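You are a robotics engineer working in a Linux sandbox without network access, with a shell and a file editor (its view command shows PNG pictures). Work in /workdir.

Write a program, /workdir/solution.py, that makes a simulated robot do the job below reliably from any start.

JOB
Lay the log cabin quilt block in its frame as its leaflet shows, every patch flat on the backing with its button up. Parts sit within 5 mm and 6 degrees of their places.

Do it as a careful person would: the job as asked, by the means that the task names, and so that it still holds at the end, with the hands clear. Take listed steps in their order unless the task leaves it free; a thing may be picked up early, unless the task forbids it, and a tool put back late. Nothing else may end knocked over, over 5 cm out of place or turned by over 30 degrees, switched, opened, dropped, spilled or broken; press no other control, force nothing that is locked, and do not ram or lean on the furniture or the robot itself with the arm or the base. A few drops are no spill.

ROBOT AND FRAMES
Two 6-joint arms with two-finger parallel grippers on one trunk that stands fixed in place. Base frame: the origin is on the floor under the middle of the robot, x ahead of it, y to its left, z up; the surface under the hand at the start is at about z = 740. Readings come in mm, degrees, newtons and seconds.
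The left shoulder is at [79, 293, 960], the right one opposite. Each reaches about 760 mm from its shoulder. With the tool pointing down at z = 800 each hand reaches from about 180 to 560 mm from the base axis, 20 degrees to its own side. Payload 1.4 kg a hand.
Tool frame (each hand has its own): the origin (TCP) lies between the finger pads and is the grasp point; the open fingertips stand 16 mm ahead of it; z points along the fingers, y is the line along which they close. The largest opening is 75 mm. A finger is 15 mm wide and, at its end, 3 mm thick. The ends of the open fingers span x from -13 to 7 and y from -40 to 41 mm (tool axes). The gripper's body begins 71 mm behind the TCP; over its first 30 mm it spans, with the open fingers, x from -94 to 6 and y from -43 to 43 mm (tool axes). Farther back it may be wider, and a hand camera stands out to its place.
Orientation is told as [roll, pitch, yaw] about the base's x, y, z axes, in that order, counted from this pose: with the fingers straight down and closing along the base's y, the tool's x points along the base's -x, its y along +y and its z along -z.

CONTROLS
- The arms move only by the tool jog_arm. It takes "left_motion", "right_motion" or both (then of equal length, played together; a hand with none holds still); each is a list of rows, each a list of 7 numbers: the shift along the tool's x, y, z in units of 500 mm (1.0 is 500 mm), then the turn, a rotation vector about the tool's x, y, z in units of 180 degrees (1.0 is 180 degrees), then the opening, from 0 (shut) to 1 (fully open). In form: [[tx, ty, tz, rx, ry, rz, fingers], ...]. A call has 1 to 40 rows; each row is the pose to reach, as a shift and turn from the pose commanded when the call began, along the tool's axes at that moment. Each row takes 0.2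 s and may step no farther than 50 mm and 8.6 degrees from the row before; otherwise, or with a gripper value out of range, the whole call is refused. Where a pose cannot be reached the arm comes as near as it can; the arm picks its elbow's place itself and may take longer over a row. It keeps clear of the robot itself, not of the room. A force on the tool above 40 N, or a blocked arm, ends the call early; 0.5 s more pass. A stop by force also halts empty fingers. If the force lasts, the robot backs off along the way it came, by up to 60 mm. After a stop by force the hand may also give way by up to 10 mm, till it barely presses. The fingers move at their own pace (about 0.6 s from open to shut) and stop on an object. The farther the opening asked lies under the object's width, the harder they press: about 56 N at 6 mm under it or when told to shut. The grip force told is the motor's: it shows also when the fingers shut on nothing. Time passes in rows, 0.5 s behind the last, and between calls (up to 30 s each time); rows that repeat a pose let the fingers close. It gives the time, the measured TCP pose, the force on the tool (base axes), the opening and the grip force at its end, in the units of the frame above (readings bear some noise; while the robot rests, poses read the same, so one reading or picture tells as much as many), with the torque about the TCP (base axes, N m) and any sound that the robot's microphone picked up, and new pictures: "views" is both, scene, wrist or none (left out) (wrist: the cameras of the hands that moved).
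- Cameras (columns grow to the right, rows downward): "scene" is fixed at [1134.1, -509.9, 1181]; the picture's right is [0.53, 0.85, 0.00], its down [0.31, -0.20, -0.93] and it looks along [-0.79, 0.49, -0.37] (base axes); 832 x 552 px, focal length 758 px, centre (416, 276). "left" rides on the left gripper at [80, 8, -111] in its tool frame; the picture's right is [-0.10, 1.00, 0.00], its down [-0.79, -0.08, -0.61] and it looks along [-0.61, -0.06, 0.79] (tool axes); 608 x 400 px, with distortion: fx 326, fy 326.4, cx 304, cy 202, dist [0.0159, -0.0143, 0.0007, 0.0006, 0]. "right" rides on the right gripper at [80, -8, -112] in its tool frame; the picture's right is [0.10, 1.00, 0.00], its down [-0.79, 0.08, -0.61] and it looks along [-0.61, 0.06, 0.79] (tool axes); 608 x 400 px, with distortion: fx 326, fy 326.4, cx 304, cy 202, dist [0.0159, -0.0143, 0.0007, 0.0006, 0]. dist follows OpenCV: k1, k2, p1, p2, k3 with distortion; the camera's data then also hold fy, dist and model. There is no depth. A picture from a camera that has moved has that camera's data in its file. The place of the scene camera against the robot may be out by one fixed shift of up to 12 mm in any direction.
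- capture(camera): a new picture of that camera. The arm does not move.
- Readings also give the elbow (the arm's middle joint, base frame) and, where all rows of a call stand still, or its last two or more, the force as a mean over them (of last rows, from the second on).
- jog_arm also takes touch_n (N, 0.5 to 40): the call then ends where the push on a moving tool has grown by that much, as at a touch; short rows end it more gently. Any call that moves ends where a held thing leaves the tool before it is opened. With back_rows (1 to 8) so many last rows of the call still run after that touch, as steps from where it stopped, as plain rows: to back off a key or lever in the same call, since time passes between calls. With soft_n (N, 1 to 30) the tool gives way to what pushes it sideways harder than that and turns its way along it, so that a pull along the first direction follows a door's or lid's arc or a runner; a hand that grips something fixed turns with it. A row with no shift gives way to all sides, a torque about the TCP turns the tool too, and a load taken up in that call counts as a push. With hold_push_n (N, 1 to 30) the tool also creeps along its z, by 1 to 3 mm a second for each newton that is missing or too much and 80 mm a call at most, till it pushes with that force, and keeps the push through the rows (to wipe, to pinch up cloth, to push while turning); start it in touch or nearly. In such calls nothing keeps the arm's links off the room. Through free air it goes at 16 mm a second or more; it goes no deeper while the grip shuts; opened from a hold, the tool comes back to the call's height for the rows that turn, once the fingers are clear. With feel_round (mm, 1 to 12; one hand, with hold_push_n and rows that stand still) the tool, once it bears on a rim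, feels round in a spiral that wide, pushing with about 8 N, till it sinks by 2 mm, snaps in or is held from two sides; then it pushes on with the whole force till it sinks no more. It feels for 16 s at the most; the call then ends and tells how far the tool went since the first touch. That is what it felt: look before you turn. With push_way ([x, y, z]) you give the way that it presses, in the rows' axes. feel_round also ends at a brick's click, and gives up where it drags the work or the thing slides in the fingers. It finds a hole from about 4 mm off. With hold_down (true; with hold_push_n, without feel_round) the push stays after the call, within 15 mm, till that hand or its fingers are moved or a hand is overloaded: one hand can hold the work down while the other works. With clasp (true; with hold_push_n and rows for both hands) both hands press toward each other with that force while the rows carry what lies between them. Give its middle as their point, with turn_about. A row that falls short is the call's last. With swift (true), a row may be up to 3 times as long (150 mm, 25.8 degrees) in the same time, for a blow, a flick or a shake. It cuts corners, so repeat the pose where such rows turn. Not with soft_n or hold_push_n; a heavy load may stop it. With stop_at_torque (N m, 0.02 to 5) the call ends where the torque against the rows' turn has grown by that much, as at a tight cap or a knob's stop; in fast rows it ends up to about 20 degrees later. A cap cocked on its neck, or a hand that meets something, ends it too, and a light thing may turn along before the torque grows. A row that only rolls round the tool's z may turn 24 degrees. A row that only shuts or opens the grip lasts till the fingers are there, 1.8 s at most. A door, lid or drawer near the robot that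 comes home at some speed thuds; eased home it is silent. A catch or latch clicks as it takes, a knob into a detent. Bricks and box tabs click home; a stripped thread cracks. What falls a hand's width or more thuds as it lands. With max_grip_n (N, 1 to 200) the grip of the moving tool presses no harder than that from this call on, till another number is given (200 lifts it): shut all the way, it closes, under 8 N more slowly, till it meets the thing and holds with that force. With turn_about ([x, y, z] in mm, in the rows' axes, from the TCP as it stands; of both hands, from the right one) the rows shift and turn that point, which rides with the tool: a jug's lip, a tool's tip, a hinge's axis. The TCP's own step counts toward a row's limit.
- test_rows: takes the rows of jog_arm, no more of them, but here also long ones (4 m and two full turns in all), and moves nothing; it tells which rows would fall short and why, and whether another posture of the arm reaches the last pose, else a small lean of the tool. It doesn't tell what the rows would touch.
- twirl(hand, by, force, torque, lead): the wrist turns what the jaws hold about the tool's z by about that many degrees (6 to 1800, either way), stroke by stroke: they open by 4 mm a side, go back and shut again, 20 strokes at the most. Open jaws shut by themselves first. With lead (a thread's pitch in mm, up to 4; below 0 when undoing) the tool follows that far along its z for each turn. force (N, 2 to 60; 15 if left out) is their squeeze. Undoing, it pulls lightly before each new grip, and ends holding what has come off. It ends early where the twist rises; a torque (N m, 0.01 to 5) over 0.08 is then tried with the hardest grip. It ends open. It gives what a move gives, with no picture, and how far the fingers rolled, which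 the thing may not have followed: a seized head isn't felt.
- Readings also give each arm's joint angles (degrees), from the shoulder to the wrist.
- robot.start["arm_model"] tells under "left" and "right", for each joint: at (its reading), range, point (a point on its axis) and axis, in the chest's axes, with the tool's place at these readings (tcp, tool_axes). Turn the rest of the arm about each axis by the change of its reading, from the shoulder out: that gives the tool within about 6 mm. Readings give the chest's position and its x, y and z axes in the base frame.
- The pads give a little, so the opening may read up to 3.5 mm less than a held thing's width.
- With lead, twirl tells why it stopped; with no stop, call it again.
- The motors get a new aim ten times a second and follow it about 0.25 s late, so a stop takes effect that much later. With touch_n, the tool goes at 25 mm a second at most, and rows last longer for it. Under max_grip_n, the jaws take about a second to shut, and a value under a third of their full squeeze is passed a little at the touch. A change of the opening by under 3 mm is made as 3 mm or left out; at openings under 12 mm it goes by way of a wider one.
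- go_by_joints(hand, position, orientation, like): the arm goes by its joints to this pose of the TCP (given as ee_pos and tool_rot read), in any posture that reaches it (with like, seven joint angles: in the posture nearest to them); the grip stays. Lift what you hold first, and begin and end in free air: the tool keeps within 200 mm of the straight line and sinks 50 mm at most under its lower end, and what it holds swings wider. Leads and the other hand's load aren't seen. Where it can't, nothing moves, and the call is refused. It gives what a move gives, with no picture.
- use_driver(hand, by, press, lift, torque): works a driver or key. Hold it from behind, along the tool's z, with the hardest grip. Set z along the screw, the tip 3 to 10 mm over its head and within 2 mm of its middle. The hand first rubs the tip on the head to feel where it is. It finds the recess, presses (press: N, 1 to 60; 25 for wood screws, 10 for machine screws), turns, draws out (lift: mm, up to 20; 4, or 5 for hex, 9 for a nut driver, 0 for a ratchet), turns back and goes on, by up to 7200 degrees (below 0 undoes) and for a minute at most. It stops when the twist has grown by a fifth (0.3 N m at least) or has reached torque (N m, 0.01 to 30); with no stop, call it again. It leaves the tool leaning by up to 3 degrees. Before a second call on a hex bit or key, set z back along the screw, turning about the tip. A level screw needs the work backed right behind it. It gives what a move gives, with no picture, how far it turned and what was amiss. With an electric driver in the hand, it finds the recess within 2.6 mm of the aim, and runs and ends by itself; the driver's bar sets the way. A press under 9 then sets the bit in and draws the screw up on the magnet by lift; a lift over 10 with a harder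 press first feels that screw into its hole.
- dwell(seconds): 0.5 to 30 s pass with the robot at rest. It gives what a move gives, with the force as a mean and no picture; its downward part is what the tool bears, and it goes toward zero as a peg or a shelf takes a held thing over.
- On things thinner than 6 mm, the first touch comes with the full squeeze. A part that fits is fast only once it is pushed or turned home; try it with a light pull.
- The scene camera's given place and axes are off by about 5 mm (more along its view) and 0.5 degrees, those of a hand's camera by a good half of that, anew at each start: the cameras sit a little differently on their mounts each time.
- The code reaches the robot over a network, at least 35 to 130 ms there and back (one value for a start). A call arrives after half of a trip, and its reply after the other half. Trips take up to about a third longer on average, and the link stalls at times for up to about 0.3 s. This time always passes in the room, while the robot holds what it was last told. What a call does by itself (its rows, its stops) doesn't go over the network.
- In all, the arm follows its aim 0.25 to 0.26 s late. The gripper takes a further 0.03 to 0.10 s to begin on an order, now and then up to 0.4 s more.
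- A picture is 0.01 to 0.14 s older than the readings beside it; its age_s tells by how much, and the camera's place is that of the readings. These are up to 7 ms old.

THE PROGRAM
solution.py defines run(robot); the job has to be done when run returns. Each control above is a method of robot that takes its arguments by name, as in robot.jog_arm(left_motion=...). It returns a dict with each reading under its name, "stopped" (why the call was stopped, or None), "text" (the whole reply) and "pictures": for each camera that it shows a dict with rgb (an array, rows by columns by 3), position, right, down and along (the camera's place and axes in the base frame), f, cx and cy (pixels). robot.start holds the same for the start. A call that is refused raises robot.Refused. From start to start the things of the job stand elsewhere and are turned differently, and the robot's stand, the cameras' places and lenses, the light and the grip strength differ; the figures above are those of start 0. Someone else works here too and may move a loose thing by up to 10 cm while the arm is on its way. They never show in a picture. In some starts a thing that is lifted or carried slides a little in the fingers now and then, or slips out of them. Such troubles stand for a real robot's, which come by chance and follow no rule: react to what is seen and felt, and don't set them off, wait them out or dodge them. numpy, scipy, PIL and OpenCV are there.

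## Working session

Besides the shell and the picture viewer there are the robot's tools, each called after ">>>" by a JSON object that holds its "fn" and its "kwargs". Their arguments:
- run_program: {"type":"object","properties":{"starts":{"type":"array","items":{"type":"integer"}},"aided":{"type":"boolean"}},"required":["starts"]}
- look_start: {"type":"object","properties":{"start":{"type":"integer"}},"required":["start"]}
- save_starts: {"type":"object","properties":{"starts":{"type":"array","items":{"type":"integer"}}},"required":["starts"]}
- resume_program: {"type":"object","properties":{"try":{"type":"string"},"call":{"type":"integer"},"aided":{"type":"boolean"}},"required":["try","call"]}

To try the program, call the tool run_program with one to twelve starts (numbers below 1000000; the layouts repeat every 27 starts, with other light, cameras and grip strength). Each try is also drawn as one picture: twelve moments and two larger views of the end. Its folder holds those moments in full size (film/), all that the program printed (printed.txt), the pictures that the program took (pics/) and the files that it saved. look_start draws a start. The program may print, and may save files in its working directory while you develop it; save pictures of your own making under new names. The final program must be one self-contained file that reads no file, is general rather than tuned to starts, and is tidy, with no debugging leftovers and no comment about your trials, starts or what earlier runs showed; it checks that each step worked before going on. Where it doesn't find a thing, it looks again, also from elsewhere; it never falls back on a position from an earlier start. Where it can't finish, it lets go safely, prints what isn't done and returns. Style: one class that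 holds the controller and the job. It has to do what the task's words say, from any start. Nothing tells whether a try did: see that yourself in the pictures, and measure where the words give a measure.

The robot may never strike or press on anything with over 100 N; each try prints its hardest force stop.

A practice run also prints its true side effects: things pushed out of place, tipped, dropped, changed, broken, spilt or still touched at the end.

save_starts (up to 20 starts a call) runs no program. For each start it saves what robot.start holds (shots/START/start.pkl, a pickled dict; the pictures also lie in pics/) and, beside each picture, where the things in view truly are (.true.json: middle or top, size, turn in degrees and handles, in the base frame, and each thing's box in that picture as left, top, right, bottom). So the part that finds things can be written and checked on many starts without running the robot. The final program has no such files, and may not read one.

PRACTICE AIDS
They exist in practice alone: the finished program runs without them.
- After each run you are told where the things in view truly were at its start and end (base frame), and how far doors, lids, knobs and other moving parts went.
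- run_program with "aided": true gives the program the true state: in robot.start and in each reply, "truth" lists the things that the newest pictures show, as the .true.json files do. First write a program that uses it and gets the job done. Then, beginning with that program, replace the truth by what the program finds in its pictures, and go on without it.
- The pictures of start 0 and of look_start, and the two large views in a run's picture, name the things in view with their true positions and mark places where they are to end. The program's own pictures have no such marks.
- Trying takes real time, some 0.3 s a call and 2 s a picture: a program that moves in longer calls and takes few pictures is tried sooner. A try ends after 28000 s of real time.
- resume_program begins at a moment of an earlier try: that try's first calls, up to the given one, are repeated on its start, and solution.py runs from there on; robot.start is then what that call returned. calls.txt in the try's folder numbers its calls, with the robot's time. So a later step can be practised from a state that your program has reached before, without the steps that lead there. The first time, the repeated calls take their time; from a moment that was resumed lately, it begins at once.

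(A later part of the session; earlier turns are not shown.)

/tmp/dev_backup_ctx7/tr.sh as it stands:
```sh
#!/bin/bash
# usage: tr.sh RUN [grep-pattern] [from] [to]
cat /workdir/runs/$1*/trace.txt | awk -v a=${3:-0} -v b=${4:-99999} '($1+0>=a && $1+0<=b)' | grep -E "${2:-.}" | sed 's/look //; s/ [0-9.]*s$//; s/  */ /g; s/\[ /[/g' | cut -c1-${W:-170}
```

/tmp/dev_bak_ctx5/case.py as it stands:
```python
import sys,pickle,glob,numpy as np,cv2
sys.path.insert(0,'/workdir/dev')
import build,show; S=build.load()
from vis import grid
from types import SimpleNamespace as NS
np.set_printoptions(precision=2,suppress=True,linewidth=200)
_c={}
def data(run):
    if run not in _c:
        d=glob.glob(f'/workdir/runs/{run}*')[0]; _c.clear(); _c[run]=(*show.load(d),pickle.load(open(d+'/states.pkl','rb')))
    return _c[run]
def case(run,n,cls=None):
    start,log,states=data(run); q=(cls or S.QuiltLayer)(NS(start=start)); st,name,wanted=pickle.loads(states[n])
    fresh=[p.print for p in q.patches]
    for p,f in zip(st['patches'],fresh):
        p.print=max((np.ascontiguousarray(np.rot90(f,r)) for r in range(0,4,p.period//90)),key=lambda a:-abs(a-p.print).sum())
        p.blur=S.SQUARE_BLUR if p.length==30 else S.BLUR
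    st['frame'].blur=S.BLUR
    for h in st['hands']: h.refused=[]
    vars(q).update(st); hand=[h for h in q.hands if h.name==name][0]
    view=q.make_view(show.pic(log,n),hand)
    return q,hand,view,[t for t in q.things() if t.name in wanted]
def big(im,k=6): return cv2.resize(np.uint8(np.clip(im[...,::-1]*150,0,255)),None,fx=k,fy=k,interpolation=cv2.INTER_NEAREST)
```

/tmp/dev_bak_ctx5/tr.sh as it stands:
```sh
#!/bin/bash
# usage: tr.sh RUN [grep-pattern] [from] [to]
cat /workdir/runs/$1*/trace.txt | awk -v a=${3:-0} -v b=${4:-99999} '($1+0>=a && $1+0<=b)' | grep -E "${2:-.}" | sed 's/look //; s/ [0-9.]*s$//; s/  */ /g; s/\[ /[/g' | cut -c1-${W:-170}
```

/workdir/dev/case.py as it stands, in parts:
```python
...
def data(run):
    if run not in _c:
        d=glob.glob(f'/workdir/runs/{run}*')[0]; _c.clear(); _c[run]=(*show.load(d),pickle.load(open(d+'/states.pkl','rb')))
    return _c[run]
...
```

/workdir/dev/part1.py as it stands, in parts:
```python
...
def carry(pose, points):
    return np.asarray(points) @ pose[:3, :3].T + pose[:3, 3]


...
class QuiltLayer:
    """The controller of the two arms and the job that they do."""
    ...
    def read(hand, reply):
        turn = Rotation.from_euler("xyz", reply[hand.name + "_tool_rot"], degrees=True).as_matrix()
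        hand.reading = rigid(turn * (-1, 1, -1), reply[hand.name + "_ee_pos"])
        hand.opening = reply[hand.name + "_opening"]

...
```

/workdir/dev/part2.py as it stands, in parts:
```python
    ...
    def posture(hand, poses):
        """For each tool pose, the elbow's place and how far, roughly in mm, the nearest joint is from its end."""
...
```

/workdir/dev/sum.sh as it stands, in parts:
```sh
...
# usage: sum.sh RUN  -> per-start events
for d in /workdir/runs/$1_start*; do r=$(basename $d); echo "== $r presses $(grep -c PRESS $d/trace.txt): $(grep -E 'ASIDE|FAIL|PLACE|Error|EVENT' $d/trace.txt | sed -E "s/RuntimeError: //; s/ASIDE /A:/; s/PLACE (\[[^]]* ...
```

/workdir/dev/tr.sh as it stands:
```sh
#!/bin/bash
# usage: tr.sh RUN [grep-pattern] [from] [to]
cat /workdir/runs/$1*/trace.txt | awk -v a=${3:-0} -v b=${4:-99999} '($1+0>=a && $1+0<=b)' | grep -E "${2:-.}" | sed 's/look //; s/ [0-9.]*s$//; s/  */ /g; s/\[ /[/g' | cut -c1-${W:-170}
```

```bash
cd /workdir; cd dev; cat > t_stop.py <<'EOF'
from case import *
import re
start,log,states=data(sys.argv[1])
for i,(n,kw,r) in enumerate(log):
    if 'text' in r:
        h='left' if 'left_motion' in kw else 'right'; t=r['text']; m=[l for l in t.split('\n') if 'reach' in l or 'stop' in l]
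        print(i+1,h[0],len(kw[h+'_motion']),r[h+'_ee_pos'],r[h+'_tool_rot'],'J',[round(x) for x in r[h+'_joint angles']],'F',r[h+'_wrist_force'],' '.join(m)[:170])
EOF
python t_stop.py 033_start2040; ./tr.sh 033_start2040 . 118 186 | grep -v 'block\|RECOVER\|frame\[\|ASIDE' | sed 's/ op[0-9.]*//; s/RuntimeError: //' | cut -c1-105; python t_stop.py 033_start2013
```

```text
136 l 10 [185.2, 157.8, 814.1] [-0.5, 32.0, -36.5] J [44, 36, 0, 113, 63, 86, 6] F [1.2, -0.8, -1.7] left hand out of reach, approached as far as the arm can: row 7 (row 7: the arm would meet the robot's body; short by 8.0 mm and 0.0 degrees)
137 l 23 [184.7, 157.7, 816.9] [-0.5, 31.8, -36.5] J [44, 35, 0, 113, 63, 86, 6] F [0.6, -0.1, -1.0] left hand out of reach, approached as far as the arm can: row 1 (row 1: the arm would meet the robot's body; short by 11.0 mm and 0.0 degrees)
138 l 16 [194.2, 162.7, 818.4] [2.0, 30.4, -36.4] J [43, 34, 0, 113, 63, 89, 6] F [2.5, 0.7, -0.4] left hand out of reach, approached as far as the arm can: row 1 (row 1: the arm would meet the robot's body; short by 8.0 mm and 0.0 degrees)
158 r 10 [186.6, 158.4, 808.7] [1.8, 36.0, -34.8] J [58, 51, 0, 85, 39, 54, 95] F [0.3, -0.2, -0.7] right hand out of reach, approached as far as the arm can: row 6 (row 6: the arm would meet the robot's body; short by 7.0 mm and 0.0 degrees)
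164 l 9 [182.1, 151.6, 814.2] [-1.5, 18.1, -25.3] J [42, 22, 0, 126, 49, 84, 15] F [1.7, -0.5, -0.8] left hand out of reach, approached as far as the arm can: row 5 (row 5: the arm would meet the robot's body; short by 11.0 mm and 0.0 degrees)
180 r 9 [181.8, 164.9, 815.2] [2.0, 16.3, -25.4] J [65, 52, 0, 72, 54, 74, 91] F [1.1, 1.8, -1.2] right hand out of reach, approached as far as the arm can: row 5 (row 5: the arm would meet the robot's body; short by 4.0 mm and 0.0 degrees)
118 r [355 -40 787] e[-0.1 -1.2 2.4] ye,cr,gr yellow patch@[-0.5 1.1 34.3]
122 r [351 -42 824] e[0.2 -1.1 2.5] ye,bl,pi,cr,gr held[1.4 -1. 17.1] 
124 r [354 -231 822] e[2. -1. 2.3] ye,re,te,fr held[1.3 -1. 17.1] cell[-1.3 0.1 44.1 0. 0.3 -0.1]
126 r [354 -228 797] e[1.9 -1. 2.2] ye,re,te,fr held[1.5 -1.1 17.2] cell[-0.3 1.9 18.7 0.1 0.2 -0.4]
126 PRESS 3
128 r [353 -230 780] e[2.8 -0.9 2.1] ye,re,te,fr held[0.9 -1. 17.2] cell[-1.3 1.4 1.9 0.1 -0.2 -0.4]
135 l [236 148 825] e[-0.4 0.8 -1.3] wh,bl white patch@[6.8 -27.5 87.4]
136 FAIL the left arm fell short (out of reach) ['set_aside', 'set_aside', 'pick', 'approach', 'lower', '
143 r [240 143 815] e[-1.7 -1.3 1.8] wh,bl white patch@[18.8 -19.1 87.3]
143 FAIL the white patch is out of this grip's reach ['set_aside', 'set_aside', 'pick', 'approach']
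147 r [226 168 823] e[-0.6 -1.1 2.5] bl,cr white patch@[48.7 -7.2 70.1]
147 FAIL the white patch was not where expected ['set_aside', 'set_aside', 'pick', 'approach', 'expect']
151 l [195 185 875] e[1.2 -0.2 -1.4] wh,bl white patch@[-29.6 20.7 121.1]
157 r [240 141 820] e[-1.8 -1.2 1.9] wh,bl white patch@[17.6 -18.3 92.4]
158 FAIL the right arm fell short (out of reach) ['set_aside', 'set_aside', 'pick', 'approach', 'lower', 
163 l [222 159 825] e[0.7 0.3 -1.2] wh,bl white patch@[14.5 -18.8 79.7]
164 FAIL the left arm fell short (out of reach) ['set_aside', 'set_aside', 'pick', 'approach', 'lower', '
169 r [224 158 827] e[0. -0.9 2.5] bl,cr white patch@[43.5 -8.6 74.3]
169 FAIL the white patch was not where expected ['set_aside', 'set_aside', 'pick', 'approach', 'expect']
173 l [202 184 874] e[0.5 -0.3 -1.6] wh,cr white patch@[-41.7 9.8 118.5]
179 r [233 152 825] e[-1.7 -1.4 2.3] wh,bl,cr white patch@[37.7 -11.7 84.3]
180 FAIL the right arm fell short (out of reach) ['set_aside', 'set_aside', 'pick', 'approach', 'lower', 
184 r [225 170 827] e[-0.3 -1. 2.5] bl,cr white patch@[48.2 -9.1 73.9]
184 FAIL the white patch was not where expected ['set_aside', 'set_aside', 'pick', 'approach', 'expect']
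32 l 20 [202.6, 173.3, 876.3] [1.5, -10.4, 62.5] J [38, -12, 0, 139, 57, 100, 100] F [1.8, -0.6, 0.5] left hand out of reach, approached as far as the arm can: row 17 (row 17: the arm would meet the robot's body; short by 3.0 mm and 1.0 degrees)
153 r 9 [183.9, 163.5, 807.4] [1.6, 20.9, -25.6] J [63, 53, 0, 73, 53, 69, 89] F [4.0, 5.3, -0.5] right hand out of reach, approached as far as the arm can: row 5 (row 5: the arm would meet the robot's body; short by 8.0 mm and 0.0 degrees)
158 r 10 [178.7, 167.5, 815.8] [2.6, 11.2, -15.5] J [67, 55, 0, 65, 59, 79, 83] F [1.3, 2.4, 0.4] right hand out of reach, approached as far as the arm can: row 7 (row 7: the arm would meet the robot's body; short by 8.0 mm and 0.0 degrees)
326 r 14 [288.3, -276.0, 791.5] [5.0, -31.0, 58.3] J [-6, 5, 0, 149, 17, 60, -64] F [-2.1, 1.3, 4.6] stops so far: 1, the hardest at 43 N stopped in row 4 (right hand): the force on the tool passed its limit at 43 N (the readings are from after the stop); the commanded p
```

```bash
cd /workdir/dev; ./tr.sh 033_start2013 . 300 414 | grep -v 'RECOVER\|frame\[' | sed 's/ op[0-9.]*//; s/RuntimeError: //; s/block.* \(gr\[\)/block \1/' | cut -c1-140 | head -30; cat > t_bound.py <<'EOF'
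from case import *
for run in sys.argv[1:]:
    start,log,states=data(run); q=S.QuiltLayer(NS(start=start))
    for i,(n,kw,r) in enumerate(log):
        if 'text' in r:
            h=q.hands['left_motion' in kw]; q.read(h,r); P=h.reading; B=S.HAND_BALLS
            x,y,z=(S.carry(P,B[:,:3])-h.base).T
            pl=np.hypot(np.maximum(x-S.PLATE_FRONT,0),np.maximum(abs(z+S.PLATE_DROP)-S.PLATE_HALF,0))-B[:,3]; sh=np.linalg.norm([x,y,np.minimum(z+60,0)],axis=0)-S.SHOULDER-B[:,3]
            print(run[-4:],i+1,'plate %.0f ball %d'%(pl.min(),pl.argmin()),'shoulder %.0f ball %d'%(sh.min(),sh.argmin()),'joints %.0f'%q.posture(h,P)[1],'body' if 'body' in r['text'] else 'other')
EOF
python t_bound.py 033_start2040 033_start2013 032_start2013 031_start1041
```

```text
301 r [608 -311 822] e[-1.8 -1.4 2.4] pu held[3.8 -1. 18.9] 
303 r [287 -272 825] e[0. -0.7 1.3] pu,wh,te,bl,pi,cr,gr,fr held[3.8 -0.9 18.8] cell[-14.4 2.9 44.4 6.1 -1.2 -1.2]
305 r [288 -273 797] e[-0.4 -0.6 1.2] pu,wh,te,bl,cr,gr,fr held[3.8 -0.9 18.7] cell[-13. 2.4 17.1 6.9 -0.8 0.1]
305 PRESS 3
307 r [291 -274 789] e[0.9 -0.7 1.3] pu,wh,te,bl,pi,cr,gr,fr held[3.9 -0.9 18.7] cell[-10.1 2. 9.4 3.8 0. -0.4]
307 PRESS 3
309 r [292 -274 789] e[1.2 -0.6 1.2] pu,wh,te,bl,pi,cr,gr,fr held[4.2 -0.9 18.3] cell[-8.6 2. 9.3 4. 0. -0.6]
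312 r [288 -278 820] e[-0.4 -0.6 1.2] pu,wh,te,bl,pi,cr,gr,fr held[4.3 -1. 18.1] cell[-13.5 -1.1 40. 6.6 -0.4 0.4]
314 r [288 -278 796] e[-0.7 -0.6 1.1] pu,wh,te,bl,pi,cr,gr,fr held[4.3 -1. 18.1] cell[-13.5 -0.6 16.7 7.1 -0.6 -0.1]
314 PRESS 3
316 r [290 -277 789] e[2. -0.8 0.9] pu,te,bl,gr,fr held[4.4 -0.9 18.1] cell[-9.8 -0.2 9.6 4.1 0.1 -1.7]
316 PRESS 3
318 r [292 -276 788] e[2.5 -0.7 0.8] pu,te,bl,gr,fr held[2.6 -1. 19.7] cell[-6.3 2.8 8.5 6.5 -2.8 -1.1]
321 r [286 -281 818] e[-0.7 -0.7 1.1] pu,wh,te,pi,cr,gr,fr held[4.4 -0.9 18.4] cell[-16.3 -4.2 38.4 6.9 2.2 -0.3]
323 r [290 -281 796] e[-1.1 -0.8 1. ] pu,te,bl,gr,fr held[4.7 -0.9 18.1] cell[-11.6 -2.6 16.9 6.7 -0.4 -0.2]
323 PRESS 3
325 r [293 -278 788] e[0.9 -0.8 0.8] pu,te,bl,gr,fr held[4.3 -0.8 18.7] cell[-7. 0.9 8.6 4.7 -0.8 -1.3]
325 PRESS 3
326 FAIL the right arm fell short (stopped in row 4 (right hand): the force on the tool passed its limit at 43 N (the readings are from afte
328 r [610 -307 828] e[0.9 -0.8 0.8] pu held[5. -1. 18.] 
334 block gr[-7.9 1.1 -0.4] 
334 ASIDE purple patch
336 r [623 -306 823] e[-1.8 -1.3 2.5] pu purple patch@[14.2 0.5 70.2]
338 r [641 -303 791] e[-2.1 -1.5 2.5] pu purple patch@[17.8 -1.4 33.3]
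342 r [627 -301 823] e[-2.1 -1.5 2.5] pu held[9.5 -0.8 16.2] 
344 r [495 -242 820] e[-2.1 -1.5 2.5] pu held[9.5 -0.9 16.3] 
348 r [498 -240 824] e[-0.6 -1.4 1.9] pu purple patch@[24.1 1.8 67.5]
350 block gr[-7.6 1.2 -0.3] 
350 LAY purple patch right tilt 0 yaw 30
352 r [509 -230 820] e[0.1 -1. 2.4] wh,te,cr,gr,pu,fr purple patch@[1.4 -3.8 67.2]
2040 136 plate -1 ball 0 shoulder 96 ball 11 joints 99 body
2040 137 plate -1 ball 0 shoulder 96 ball 11 joints 98 body
2040 138 plate 8 ball 4 shoulder 96 ball 11 joints 98 body
2040 158 plate 1 ball 0 shoulder 327 ball 6 joints 44 body
2040 164 plate -4 ball 0 shoulder 68 ball 11 joints 138 body
2040 180 plate -4 ball 0 shoulder 341 ball 6 joints 53 body
2013 32 plate 19 ball 0 shoulder 57 ball 5 joints 33 body
2013 153 plate -2 ball 0 shoulder 342 ball 6 joints 56 body
2013 158 plate -7 ball 0 shoulder 351 ball 4 joints 48 body
2013 326 plate 35 ball 11 shoulder 104 ball 8 joints 69 other
2013 32 plate 20 ball 0 shoulder 57 ball 5 joints 32 body
2013 165 plate -3 ball 0 shoulder 342 ball 6 joints 56 body
2013 170 plate -6 ball 0 shoulder 351 ball 4 joints 48 body
2013 176 plate 12 ball 2 shoulder 27 ball 11 joints 95 body
1041 141 plate -7 ball 0 shoulder 349 ball 4 joints 46 body
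```

```bash
cd /workdir && wc -l dev/part?.py && cat dev/part1.py
```

```text
  667 dev/part1.py
  428 dev/part2.py
  530 dev/part3.py
 1625 total
"""Lay the log cabin quilt block in its frame.

The hand cameras find each patch by its print and the frame by its rim. The frame is drawn within reach, and the
patches are carried by their buttons and laid in the leaflet's order, each one checked before the next. The arms keep
clear of the leaflet; if it stands on the work, one hand holds it aside meanwhile and then puts it back.

Poses are 4 x 4 matrices in mm. A patch's origin is the middle of its top face, with x along its length. The frame's
origin is the middle of its backing.
"""
import base64
from contextlib import suppress
from functools import partial
from heapq import heappop, heappush
from types import SimpleNamespace as Record

import cv2
import numpy as np
from numpy.linalg import inv, norm
from scipy.spatial.transform import Rotation

# The block in the leaflet's order: colour, length, column, row and turn of each patch.
BLOCK = [("red", 30, 0, 0, 0), ("yellow", 30, 0, 1, 0), ("white", 60, 1, 0.5, 90), ("teal", 60, 0.5, -1, 0),
         ("blue", 90, -1, 0, 90), ("pink", 90, 0, 2, 0), ("cream", 120, 2, 0.5, 90), ("green", 120, 0.5, -2, 0),
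         ("purple", 150, -2, 0, 90)]
# The table's height, and the nearest that it may come to the trunk.
TABLE, TABLE_EDGE = 740.0, 150.0
# The block's grid, and a patch's width and thickness.
PITCH, WIDTH, THICK = 30.0, 29.5, 13.0
# The button's radius at several heights.
BUTTON = [(0, 7.3), (2.3, 7.3), (4.5, 7.3), (6.8, 7.3), (9, 7.3), (11, 6.5), (12.5, 5)]
# The frame: the backing's height, the rim's height above it, the rim's inner and outer half widths, and the colours.
BACKING, RIM_TOP, RIM_IN, RIM_OUT = 8.2, 9.7, 75.5, 89.5
WOOD, LINEN = np.array([1.0, 0.73, 0.47]) * 0.7, np.array([1.0, 0.95, 0.8])
# The leaflet is a board that leans back over its foot; its origin is the middle of the board's lower edge.
LEAFLET_HALF, LEAFLET_DEPTH, LEAFLET_HEIGHT, LEAFLET_SLOPE = 212.0, 193.0, 265.0, 60.0
BOARD_MIDDLE = np.array([0.0, 76.0, 131.6])

# Outline of the two shut fingers as a hand camera sees it, in tool axes.
FINGERS = np.array([
    [(-42.7, -2.1, -29.8), (-4.7, 0.0, 11.1), (8.5, -1.4, 16.3), (6.3, -8.3, -11.9), (6.2, -24.2, -49.3),
     (6.3, -24.3, -59.9)],
    [(-43.6, 0.7, -28.3), (-6.6, -1.6, 14.6), (7.3, -0.4, 18.8), (7.4, 5.6, -12.7), (8.5, 21.6, -52.9),
     (9.0, 19.9, -59.2)]])
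# The least doubt that one picture leaves about a pose, in mm and degrees.
BLUR, SQUARE_BLUR = np.array([0.15, 0.15, 0.5, 0.3, 0.3, 0.1]), np.array([0.3, 0.3, 2.5, 2.0, 2.0, 0.8])
# The flattest sight, as run over rise, at which a square can be measured among its neighbours.
SQUARE_SLANT = 0.8
# How far a fit may stray from its guess, for a thing that lies flat and for one that may lie askew.
FLAT, ASKEW = (8, 8, 0.2, 0.1, 0.1, 8), (8, 8, 12, 20, 20, 8)
# Corrections to a hand camera's focal length and centre.
LENS_GAIN, LENS_SHIFT = 1.01, (-0.5, 1.8)
# Balls that enclose the hand: middle in tool axes, and radius.
HAND_BALLS = np.array([(0, 0, 0, 18), (-12, 18, -30, 24), (-12, -18, -30, 24), (-15, 44, -62, 26), (-15, -44, -62, 26),
                       (-70, 38, -74, 32), (-70, -38, -74, 32), (-44, 0, -135, 42), (-44, 0, -190, 50),
                       (-44, 0, -240, 45), (35, 0, -125, 22), (88, 0, -120, 22)], float)
# The plate that carries the arms: its front, its middle below the shoulders and half its height; the shoulders' radius.
PLATE_FRONT, PLATE_DROP, PLATE_HALF, SHOULDER = 108.0, 127.0, 30.0, 60.0
# The arm's links; in tool axes, the wrist and the point about which the hand leans off its reading.
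UPPER_ARM, FOREARM, WRIST_LINK = 264.0, 252.2, 73.8
WRIST, PIVOT = (-44.0, 0.0, -166.6), (-35.0, 0.0, -230.0)
FULL_OPENING, BUTTON_OPENING = 75.0, 24.0
# How high a hand waits over a thing, how far below the backing a patch is pressed, and the lowest that a hand travels.
HOVER, PRESS, CARRYING_HEIGHT = 54.0, 5.0, TABLE + 84
# How far a hand that comes down stays outside and above its command.
TRAIL_OUT, TRAIL_UP = 1.0, 3.0
# The points of the table that are looked at first.
SURVEY = [(640, -110), (510, -220), (350, -270), (240, -190), (250, -20), (400, -20), (240, 230), (400, 140), (580, 70)]
# The map of the table, with columns along x and rows along y.
MAP_CORNER, MAP_CELL, MAP_SHAPE = np.array([100.0, -600.0]), 4.0, (300, 200)


def planar(x=0.0, y=0.0, z=0.0, yaw=0.0):
    """The level pose at this place, turned by yaw degrees."""
    cos, sin = np.cos(np.radians(yaw)), np.sin(np.radians(yaw))
    return np.array([[cos, -sin, 0, x], [sin, cos, 0, y], [0, 0, 1, z], [0, 0, 0, 1.0]])


def rigid(rotation, place):
    """The poses with these rotation matrices and places."""
    pose = np.zeros(np.broadcast_shapes(np.shape(rotation)[:-2], np.shape(place)[:-1]) + (4, 4))
    pose[..., :3, :3], pose[..., :3, 3], pose[..., 3, 3] = rotation, place, 1
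    return pose


def twist(step):
    """The pose for a shift in mm followed by a rotation vector in degrees."""
    return rigid(Rotation.from_rotvec(step[3:], degrees=True).as_matrix(), step[:3])


def twist_about(point, step):
    """The motion, in base axes, that turns about this point and shifts."""
    return planar(*point) @ twist(step) @ planar(*-point)


def untwist(pose):
    return np.r_[pose[:3, 3], Rotation.from_matrix(pose[:3, :3]).as_rotvec(degrees=True)]


def carry(pose, points):
    return np.asarray(points) @ pose[:3, :3].T + pose[:3, 3]


def heading(pose):
    return np.degrees(np.arctan2(pose[1, 0], pose[0, 0]))


def wrap(angle, period=360.0):
    return (angle + period / 2) % period - period / 2


def level(pose, z):
    return planar(pose[0, 3], pose[1, 3], z, heading(pose))


def raised(pose, height):
    return planar(z=height) @ pose


def over(poses, height):
    """The tool poses this high above these; higher up they also draw back along their lean and away from the trunk."""
    away = np.multiply.outer(np.maximum(225 - poses[..., 0, 3], 0), (1, 0, 0)) - poses[..., :3, 2] * (30, 30, 0)
    return rigid(poses[..., :3, :3], poses[..., :3, 3] + away * max(height - 18, 0) / (HOVER - 18) + (0, 0, height))


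def tool_poses(places, yaws, tilts):
    """Tool poses whose fingers point down, lean away from their camera by tilt and are turned by yaw."""
    yaws, tilts = np.broadcast_arrays(yaws, tilts)
    angles = np.column_stack([0 * yaws.ravel(), -tilts.ravel(), yaws.ravel()])
    turns = Rotation.from_euler("xyz", angles, degrees=True).as_matrix().reshape(yaws.shape + (3, 3))
    return rigid(turns * (-1, 1, -1), places)


def gap(pose, other):
    """How far two poses are apart, in mm and in degrees."""
    step = untwist(inv(pose) @ other)
    return norm(step[:3]), norm(step[3:])


def corners(half_x, half_y, z=0.0):
    return np.array([(half_x, half_y, z), (-half_x, half_y, z), (-half_x, -half_y, z), (half_x, -half_y, z)])


def lattice(half_x, half_y, step=1.0):
    """Points that cover a rectangle about the origin like the pixels of a picture."""
    x, y = np.meshgrid(np.arange(step / 2 - half_x, half_x, step), np.arange(step / 2 - half_y, half_y, step))
    return np.dstack([x, y, 0 * x])


def blur(image, sigma, seen=None):
    """A Gaussian blur, over the seen pixels alone where they are given."""
    if seen is None:
        return cv2.GaussianBlur(image, (0, 0), sigma)
    return blur(image * seen[..., None], sigma) / (blur(seen, sigma)[..., None] + 1e-4)


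def contrast(image, seen, sigma, wide=4):
    """The pattern of a picture, freed from its lighting."""
    mean = blur(image, wide, seen)
    return (blur(image, sigma, seen) - mean) / (mean.mean(2, keepdims=True) + 0.1) * seen[..., None]


def chroma(rgb):
    logs = np.log(np.maximum(rgb, 0) + 0.05)
    return logs - logs.mean(-1, keepdims=True)


def decode(text):
    data = np.frombuffer(base64.b64decode(text), np.uint8)
    return cv2.imdecode(data, cv2.IMREAD_COLOR)[..., ::-1].astype(np.float32)


class QuiltLayer:
    """The controller of the two arms and the job that they do."""

    def __init__(self, robot):
        self.robot = robot
        self.hands = [self.make_hand(name, side) for name, side in (("right", -1), ("left", 1))]
        prints, ends = decode(PRINTS) / 136, np.cumsum([entry[1] for entry in BLOCK])
        self.patches = [
            Record(name=f"{colour} patch", length=length, half=(length - PITCH + WIDTH) / 2, half_width=WIDTH / 2,
                   print=prints[:, end - length:end], cell=planar(column * PITCH, row * PITCH, THICK, turn),
                   period=90 if length == PITCH else 180, blur=SQUARE_BLUR if length == PITCH else BLUR,
                   pose=None, seen=None, in_frame=None)
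            for (colour, length, column, row, turn), end in zip(BLOCK, ends)]
        self.frame = Record(name="frame", half=RIM_OUT, half_width=RIM_OUT, period=90, blur=BLUR, pose=None, seen=None)
        self.leaflet_face = decode(LEAFLET).mean(2)
        self.leaflet = self.leaflet_home = self.holder = self.lost = None
        self.daring, self.failures, self.chance = 0.0, 0, np.random.default_rng(0)
        self.bare = np.zeros(MAP_SHAPE, np.uint8)

    def make_hand(self, name, side):
        """An arm's state. Its error is how it lies off its readings; load and grip are what it carries, and how."""
        start = self.robot.start
        hand = Record(name=name, side=side, base=np.array(start["chest position"]) + (60, 300 * side, 0),
                      error=np.zeros(3), doubt=np.diag([5.0, 2.5, 2.5]) ** 2, white=np.ones(3), load=None,
                      grip=None, origin=None, looked=None, parked=False, refused=[], drift=np.zeros(3))
        self.read(hand, start)
        hand.command, hand.asked = hand.reading, hand.opening
        hand.mount = inv(hand.reading) @ self.camera_pose(start["pictures"][name])
        return hand

    @staticmethod
    def read(hand, reply):
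        turn = Rotation.from_euler("xyz", reply[hand.name + "_tool_rot"], degrees=True).as_matrix()
        hand.reading = rigid(turn * (-1, 1, -1), reply[hand.name + "_ee_pos"])
        hand.opening = reply[hand.name + "_opening"]

    # ---- Cameras

    @staticmethod
    def camera_pose(picture):
        axes = np.column_stack([picture["right"], picture["down"], picture["along"]])
        return rigid(Rotation.from_matrix(axes).as_matrix(), picture["position"])

    @staticmethod
    def arm_axes(hand, poses):
        """The level axes along and across the plane in which the arm stands for each tool pose."""
        out = (poses[..., :3, :3] @ WRIST + poses[..., :3, 3] - hand.base) * (1, 1, 0)
        return np.stack([out, np.cross((0, 0, 1), out)], -1) / norm(out, axis=-1)[..., None, None]

    def error_steps(self, hand, poses):
        """The shift and turn of the tool, in base axes, for a unit of each part of the hand's error.

        The error holds the wrist's height and its two leans. Place and heading are taken as read.
        """
        axes, steps = self.arm_axes(hand, poses), np.zeros(poses.shape[:-2] + (6, 3))
        sinking = np.cross((poses[..., :3, :3] @ PIVOT)[..., None], axes, axis=-2)[..., 2, :]
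        steps[..., 2, 0], steps[..., 2, 1:], steps[..., 3:, 1:] = 1, np.radians(sinking), axes
        return steps

    def corrected(self, hand, poses, sign=1):
        """The true tool poses for readings, or with sign -1 the readings for true poses."""
        steps = self.error_steps(hand, poses) @ hand.error * sign
        turns = Rotation.from_rotvec(steps[..., 3:], degrees=True).as_matrix()
        return rigid(turns @ poses[..., :3, :3], poses[..., :3, 3] + steps[..., :3])

    def true_pose(self, hand):
        return self.corrected(hand, hand.reading)

    def make_view(self, picture, hand=None):
        """A picture with its lens and, for a hand's camera, the readings that go with it."""
        view = Record(hand=hand, raw=picture["rgb"], camera=self.camera_pose(picture),
                      focal=np.array([picture["f"], picture.get("fy", picture["f"])], float),
                      centre=np.array([picture["cx"], picture["cy"]], float), dist=picture.get("dist", np.zeros(5)))
        if hand:
            view.focal, view.centre = view.focal * LENS_GAIN, view.centre + LENS_SHIFT
            view.reading, view.opening = hand.reading, hand.opening
        return self.develop(view)

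    def develop(self, view):
        """Place the view's camera, blank the gripper and scale the colours so that the table is white."""
        hand, rgb = view.hand, blur(view.raw.astype(np.float32), 0.7)
        view.free, view.ground = np.ones(rgb.shape[:2], np.uint8), None
        if hand:
            view.camera = self.corrected(hand, view.reading) @ hand.mount
            for outline in self.project(view, self.finger_outline(view.opening), hand.mount):
                closed = np.vstack([outline, (outline[-1, 0], len(rgb)), (outline[0, 0], len(rgb))])
                cv2.fillPoly(view.free, [np.int32(closed)], 0)
            view.free[303:, 85:525] = 0
            view.free = cv2.erode(view.free, np.ones((7, 7), np.uint8))
            rgb /= hand.white
        view.rgb = rgb / (np.median(rgb[::4, ::4, 1][view.free[::4, ::4] > 0]) + 1)
        return view

    @staticmethod
    def finger_outline(opening):
        return FINGERS + np.array([-0.5, 0.5])[:, None, None] * (0, opening, 0)

    @staticmethod
    def project(view, points, camera=None):
        """The pixels at which the view shows these points."""
        local = carry(inv(view.camera if camera is None else camera), points)
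        depth = np.maximum(local[..., 2], 1)
        x, y = local[..., 0] / depth, local[..., 1] / depth
        k1, k2, p1, p2 = view.dist[:4]
        square = np.minimum(x * x + y * y, 2)
        gain = 1 + square * (k1 + k2 * square) + 2 * np.clip(p1 * y + p2 * x, -0.1, 0.1)
        return np.stack([x * gain + p2 * square, y * gain + p1 * square], -1) * view.focal + view.centre

    @staticmethod
    def lookup(image, pixels):
        return cv2.remap(image, np.clip(pixels, -9, 9999).astype(np.float32), None, cv2.INTER_LINEAR)

    def sample(self, view, points, free=None):
        """The colours at a grid of points, and which of the points the view shows."""
        pixels = self.project(view, points)
        seen = self.lookup((view.free if free is None else free) * np.uint8(255), pixels) > 250
        return self.lookup(view.rgb, pixels), seen.astype(np.float32)

    def without(self, view, hidden, margin=2.0):
        """The view's free pixels less the outlines of these (patch, pose) pairs."""
        free = view.free.copy()
        for patch, pose in hidden:
            half_x, half_y = patch.half + margin, WIDTH / 2 + margin
            box = carry(pose, np.vstack([corners(half_x, half_y), corners(half_x, half_y, -THICK)]))
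            if carry(inv(view.camera), box)[:, 2].min() > 20:
                cv2.fillConvexPoly(free, cv2.convexHull(np.int32(self.project(view, box))), 0)
        return free
< truncated lines 304-436 >
... np.hypot(1.5, misses * 2 / coarseness)
        return np.hstack([shifts, np.radians(np.cross(points, shifts))]) * weights[:, None], misses * weights

    def vagueness(self, view, item):
        """The least doubt about an item's pose, a column for each cause; that of its distance lies along the sight."""
        eye = carry(inv(item.pose), view.camera[:3, 3])
        vague = np.diag(item.thing.blur) * max(1, norm(eye) / (300 if item.thing is self.frame else 170)) ** 2
        vague[:3, 2] = vague[2, 2] * eye / norm(eye)
        return vague

    def fit(self, view, items, schedule):
        """Adjust the items' poses together with the hand's height and lean; gives the latter's change and doubt."""
        hand, size = view.hand, 3 + 6 * len(items)
        tool = view.camera @ inv(hand.mount)
        steps, change = self.error_steps(hand, tool), np.zeros(3)
        trial = Record(**vars(view))
        for coarseness in schedule:
            matrix, vector = np.zeros((size, size)), np.zeros(size)
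            matrix[:3, :3] = inv(hand.doubt)
            vector[:3] = -matrix[:3, :3] @ change
            for index, item in enumerate(items):
                evidence = self.rim_evidence if item.thing is self.frame else self.print_evidence
                slopes, misses = evidence(trial, item, coarseness)
                vague = self.vagueness(view, item)
                damping = inv(np.eye(6) + slopes.T @ slopes @ vague @ vague.T)
                own, link = slice(3 + 6 * index, 9 + 6 * index), np.zeros((6, size))
                link[:, own] = np.eye(6)
                if item.thing is not hand.load:
                    swing = np.radians(np.cross(steps[3:].T, item.pose[:3, 3] - tool[:3, 3])).T
                    link[:3, :3] = -item.pose[:3, :3].T @ (steps[:3] + swing)
                    link[3:, :3] = -item.pose[:3, :3].T @ steps[3:]
                matrix += link.T @ damping @ slopes.T @ slopes @ link
                vector += link.T @ damping @ slopes.T @ misses
                matrix[own, own] += np.diag(item.spread ** -2)
                vector[own] -= untwist(inv(item.prior) @ item.pose) / item.spread ** 2
            step = np.linalg.solve(matrix, vector)
            change += step[:3]
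            trial.camera = twist_about(tool[:3, 3], steps @ change) @ view.camera
            for item, move in zip(items, step[3:].reshape(-1, 6)):
                item.pose = item.pose @ twist(move)
        for item in items:
            item.in_camera = inv(trial.camera) @ item.pose
        return change, inv(matrix)[:3, :3]

    @staticmethod
    def make_item(thing, pose, free, alone=True, spread=FLAT):
        """A thing to be fitted to the free pixels of a view; alone means that no other patch lies against it."""
        return Record(thing=thing, pose=pose, prior=pose, free=free, alone=alone, spread=np.array(spread, float),
                      score=0.0, share=0.0)

    @staticmethod
    def best_of(items):
        return max(filter(None, items), key=lambda item: item.score * item.share ** 0.3, default=None)

    # ---- Finding things

    def match_patch(self, view, patch, guess, free, reach, steps, alone=True):
        """The score and pose of the patch's best match within reach mm and so many steps of turn from the guess."""
        model, area, _ = self.appearance(patch, carry(inv(guess), view.camera[:3, 3]), alone)
        turns = np.arange(-steps, steps + 1) * 250 / patch.length
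        return self.match(view, guess, free, model, area, partial(self.pattern, patch), reach, turns)

    def match_block(self, view, free, reach):
        """The score and pose at which the colours of the frame and of the patches in it match the view best."""
        def colours(image, seen, sigma):
            return chroma(blur(image, 2 * sigma, seen)) * seen[..., None]

        guess, half = raised(self.frame.pose, THICK), 104
        eye, points = carry(inv(guess), view.camera[:3, 3]), lattice(half, half)[..., :2]
        top, inside, outside = (abs(points + (points - eye[:2]) * depth / eye[2]).max(2)
                                for depth in (THICK - RIM_TOP, THICK, THICK + BACKING))
        model = np.ones((2 * half, 2 * half, 3), np.float32)
        model[np.minimum(top, outside) < RIM_OUT] = WOOD
        model[np.maximum(top, inside) < RIM_IN] = LINEN
        for patch in self.in_frame():
            outline = np.int32(self.footprint(patch, patch.in_frame) + half)
            cv2.fillConvexPoly(model, outline, patch.print.mean((0, 1)).tolist())
        area = np.float32(np.minimum(top, outside) < RIM_OUT + 8)
        score, pose = self.match(view, guess, free, model, area, colours, reach, np.arange(-3, 4) * reach / 15)
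        return score, raised(pose, -THICK)

    def match(self, view, guess, free, model, area, describe, reach, turns):
        """Slide and turn a drawing over the view, comparing what describe makes of both; gives score and pose."""
        wanted = describe(model, area, 1.3)
        power = (wanted ** 2).sum(2)
        best = (0.0, guess)
        half_x, half_y = area.shape[1] / 2 + reach, area.shape[0] / 2 + reach
        pad = int(half_x * np.sin(np.radians(turns[-1])) + 1)
        image, seen = self.sample(view, carry(guess, lattice(half_x + pad, half_y + pad)), free)
        if seen.sum() < 0.25 * area.sum():
            return best
        found = np.dstack([describe(image, seen, 1.0), seen])
        detour = 0.03 * (lattice(reach + 0.5, reach + 0.5) ** 2).sum(2) / reach ** 2
        for turn in turns:
            rotation = cv2.getRotationMatrix2D((half_x + pad - 0.5, half_y + pad - 0.5), turn, 1)
            turned = cv2.warpAffine(found, rotation - [[0, 0, pad]] * 2, (int(2 * half_x), int(2 * half_y)))
            pattern, shown = np.ascontiguousarray(turned[..., :3]), np.ascontiguousarray(turned[..., 3])
            agree, energy, visible = (cv2.matchTemplate(*pair, cv2.TM_CCORR) for pair in (
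                (pattern, wanted), ((pattern ** 2).sum(2), area), (shown, power)))
            scores = agree / np.sqrt(abs(energy * visible) + 1) * np.clip(visible / power.sum(), 0, 1) ** 0.1
            scores = scores * (visible > 0.2 * power.sum()) - detour
            scores = cv2.resize(scores, None, fx=3, fy=3, interpolation=cv2.INTER_CUBIC)
            y, x = (np.array(np.unravel_index(scores.argmax(), scores.shape)) - 1) / 3 - reach
            if scores.max() > best[0]:
                best = (scores.max(), guess @ planar(yaw=turn) @ planar(x, y))
        return best

    def overhead(self, view, z):
        """The ground about the camera's aim seen from above at 3 mm a pixel: place, colour, pattern and cover."""
        aim = view.camera[:3, 3] + view.camera[:3, 2] * 170
        half = 3 * int(np.clip(1.3 * (view.camera[2, 3] - z), 210, 360) / 3)
        points = carry(planar(aim[0], aim[1], z), lattice(half, half))
        image, seen = self.sample(view, points)
        energy = (contrast(image, seen, 0.8, 2) ** 2).mean(2)
        image, energy, seen = (cv2.resize(layer, None, fx=1 / 3, fy=1 / 3, interpolation=cv2.INTER_AREA)
                               for layer in (image, energy, seen))
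        return Record(points=points[1::3, 1::3], image=image, energy=energy, seen=np.float32(seen > 0.99))

    @staticmethod
    def box_peaks(ground, likeness, shape, turns, count):
        """The best poses for a shape, which gives the inside and the surroundings for points in its own axes."""
        scores = []
        for turn in turns:
            kernels = shape(carry(planar(yaw=-turn), lattice(145.5, 145.5, 3)))
            x, y, width, height = cv2.boundingRect(np.uint8(kernels[1]))
            (like, shown), (near, around) = (
                [cv2.filter2D(layer, -1, np.float32(kernel[y:y + height, x:x + width] / kernel.sum()),
                              borderType=cv2.BORDER_CONSTANT) for layer in (likeness * ground.seen, ground.seen)]
                for kernel in kernels)
            scores.append((like / (shown + 0.15) - near / (around + 0.15)) * (shown > 0.25))
        best, which, peaks = np.max(scores, 0), np.argmax(scores, 0), []
        least = max(0.12, 0.5 * best.max())
        for _ in range(count):
            row, column = np.unravel_index(best.argmax(), best.shape)
            if best[row, column] > least:
                peaks.append(planar(*ground.points[row, column], turns[which[row, column]]))
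            cv2.circle(best, (int(column), int(row)), 12, 0, -1)
        return peaks

    def patch_guesses(self, ground, patch):
        """Places where there is patterned cloth of the patch's colour."""
        def shape(points):
            outside = np.maximum(abs(points[..., 0]) - patch.half, abs(points[..., 1]) - WIDTH / 2)
            return outside < 0, (outside > 6) & (outside < 14)

        shades = chroma(blur(patch.print[2:-2, 2:-2], 4)).reshape(-1, 3)
        colour = shades.mean(0)
        scatter = 1.5 * np.cov(shades.T) + np.eye(3) * (0.07 + 0.2 * norm(colour)) ** 2
        off = chroma(blur(ground.image, 1.3, ground.seen)) - colour
        tint = np.exp(-(off @ inv(scatter) * off).sum(2) / 2)
        pattern = np.clip(np.sqrt(blur(ground.energy, 0.6)) / 0.035 - 0.35 + 2.5 * norm(colour), 0, 1)
        turns = np.arange(0, patch.period, max(12, 1350 // patch.length))
        peaks = self.box_peaks(ground, np.float32(tint * pattern), shape, turns, 3)
        return [level(peak, TABLE + THICK) for peak in peaks]

    def frame_guesses(self, ground):
        """Places where there is a square ring of wood."""
        def shape(points):
            off = abs(abs(points[..., :2]).max(2) - (RIM_IN + RIM_OUT) / 2)
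            return off < 6, (off > 14) & (off < 20)

        tint = norm(chroma(ground.image) - chroma(WOOD / WOOD[0]), axis=2) / 0.25
        peaks = self.box_peaks(ground, np.float32(np.exp(-tint ** 2 / 2)), shape, np.arange(0, 90, 4), 2)
        return [level(peak, TABLE + BACKING) for peak in peaks]

    def confirm(self, view, item):
        """Fit one item by itself; gives it back if the picture bears it out."""
        change, _ = self.fit(view, [item], (4, 3, 2, 1.5, 1, 1) if item.thing is self.frame else (3, 2, 1, 1))
        item.prior, item.pose = level(item.pose, item.prior[2, 3]), view.camera @ item.in_camera
        plausible = change @ inv(view.hand.doubt + np.diag([4, 1, 1])) @ change < 16
        return item if item.score > 0.68 and item.share > 0.25 and plausible else None

    def search_patch(self, view, patch, free, guesses, reach=14, spread=FLAT):
        """The patch, if it lies near one of the guesses with its button in view; its print may face either way."""
        def alone(pose):
            return self.floor_under(pose) == TABLE

        def best_match(poses, reach, steps):
            return max((self.match_patch(view, patch, pose @ planar(yaw=flip), free, reach, steps, alone(pose))
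                        for pose in poses for flip in range(0, 360, patch.period)),
                       key=lambda match: match[0], default=(0, None))

        score, pose = best_match(guesses, reach, 6)
        if score < 0.35:
            return None
        item = self.make_item(patch, pose, free, alone(pose), spread)
        item.prior = self.laid_flat(pose)
        self.confirm(view, item)
        # A repeating print also fits a period off; with turn and scale known, outline and button decide.
        item.pose = best_match([item.pose], max(14, patch.length // 2), 0)[1]
        item.prior = level(item.pose, item.prior[2, 3])
        button_shows = self.sample(view, carry(item.pose, lattice(8, 8, 4)), free)[1].mean() > 0.7
        return item if button_shows and self.confirm(view, item) and item.share > 0.55 else None

    def search_askew(self, view, patch, free, guesses):
        """The patch, if it lies near one of the guesses but on top of something or leaning on it."""
        def leaning(guess, height, roll, pitch):
            eye = carry(inv(guess), view.camera[:3, 3])
            return guess @ twist(np.r_[eye * height / eye[2], roll, pitch, 0])

        slope = np.degrees(np.arctan(1.3 * THICK / patch.length))
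        leans = [(7, 24, 0), (7, 0, slope)] + [(THICK, 0, 2 * slope)] * (patch.length > PITCH)
        leans += [(height, -roll, -pitch) for height, roll, pitch in leans] + [(0, 0, 0), (THICK, 0, 0)]
        return self.best_of(self.search_patch(view, patch, free, [leaning(guess, *lean)], 16, ASKEW)
                            for guess in guesses for lean in leans)

    def leaflet_scores(self, view, spots, cell):
        """How well the leaflet's face, drawn in cells this large, matches at these places and angles of its middle."""
        face = cv2.resize(self.leaflet_face, (416 // cell, 304 // cell), interpolation=cv2.INTER_AREA)
        flat = lattice(*(np.array(face.shape[::-1]) / 2)) * (416 / face.shape[1], 304 / face.shape[0], 0)
        turns = Rotation.from_euler("xyz", spots[:, 3:], degrees=True).as_matrix()
        points = spots[:, None, :3] + flat.reshape(-1, 3) @ turns.transpose(0, 2, 1)
        soft = Record(**{**vars(view), "rgb": np.log(blur(view.rgb.mean(2), 0.3 * cell) + 0.1)})
        grey, seen = (layer.reshape(-1, *face.shape) for layer in self.sample(soft, points))
        sums = 0
        for axis, both in ((1, seen[:, 1:] * seen[:, :-1]), (2, seen[:, :, 1:] * seen[:, :, :-1])):
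            found, wanted = (np.diff(image, axis=axis).clip(-0.22, 0.22) * both for image in (grey, np.log([face])))
            sums = sums + np.sum([found * wanted, found ** 2, wanted ** 2], axis=(2, 3))
        return sums[0] / np.sqrt((sums[1] + 0.02) * (sums[2] + 0.02)) * seen.mean((1, 2)) ** 0.3

    def search_leaflet(self, view):
        """The score of the leaflet's best match in this view, and the pose of its face; it may stand on things."""
        x, y, yaw = np.mgrid[200:1001:28, -550:651:28, 0:360:12].reshape(3, -1)
        upright = np.array([0, 0, TABLE + BOARD_MIDDLE[2], LEAFLET_SLOPE, 0, 0])
        spots = upright + np.column_stack([x, y, 0 * x, 0 * x, 0 * x, yaw])
        to_camera = (view.camera[:2, 3] - spots[:, :2]) @ (1, 1j)
        spots = spots[(to_camera * np.exp(-1j * np.radians(yaw))).imag < 0]
        scores = np.concatenate([self.leaflet_scores(view, part, 32) for part in np.array_split(spots, 8)])
        spots = spots[np.argsort(-scores)[:300]]
        rounds = [(12, 16, 100), (10, 16, 40), (8, 16, 20)] + [(spread, 8, 15) for spread in np.geomspace(8, 1.5, 12)]
        for spread, cell, keep in rounds:
            jitter = self.chance.normal(size=(8,) + spots.shape) * (1, 1, 0.8, 0.2, 0.2, 0.4) * spread
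            spots = np.vstack([spots, *(spots + jitter)])
            spots[:, 2:5] = upright[2:5] + np.clip(spots[:, 2:5] - upright[2:5], (0, -5, -5), (30, 5, 5))
            scores = self.leaflet_scores(view, spots, cell)
            spots = spots[np.argsort(-scores)[:keep]]
        return scores.max(), rigid(Rotation.from_euler("xyz", spots[0, 3:], degrees=True).as_matrix(), spots[0, :3])
```

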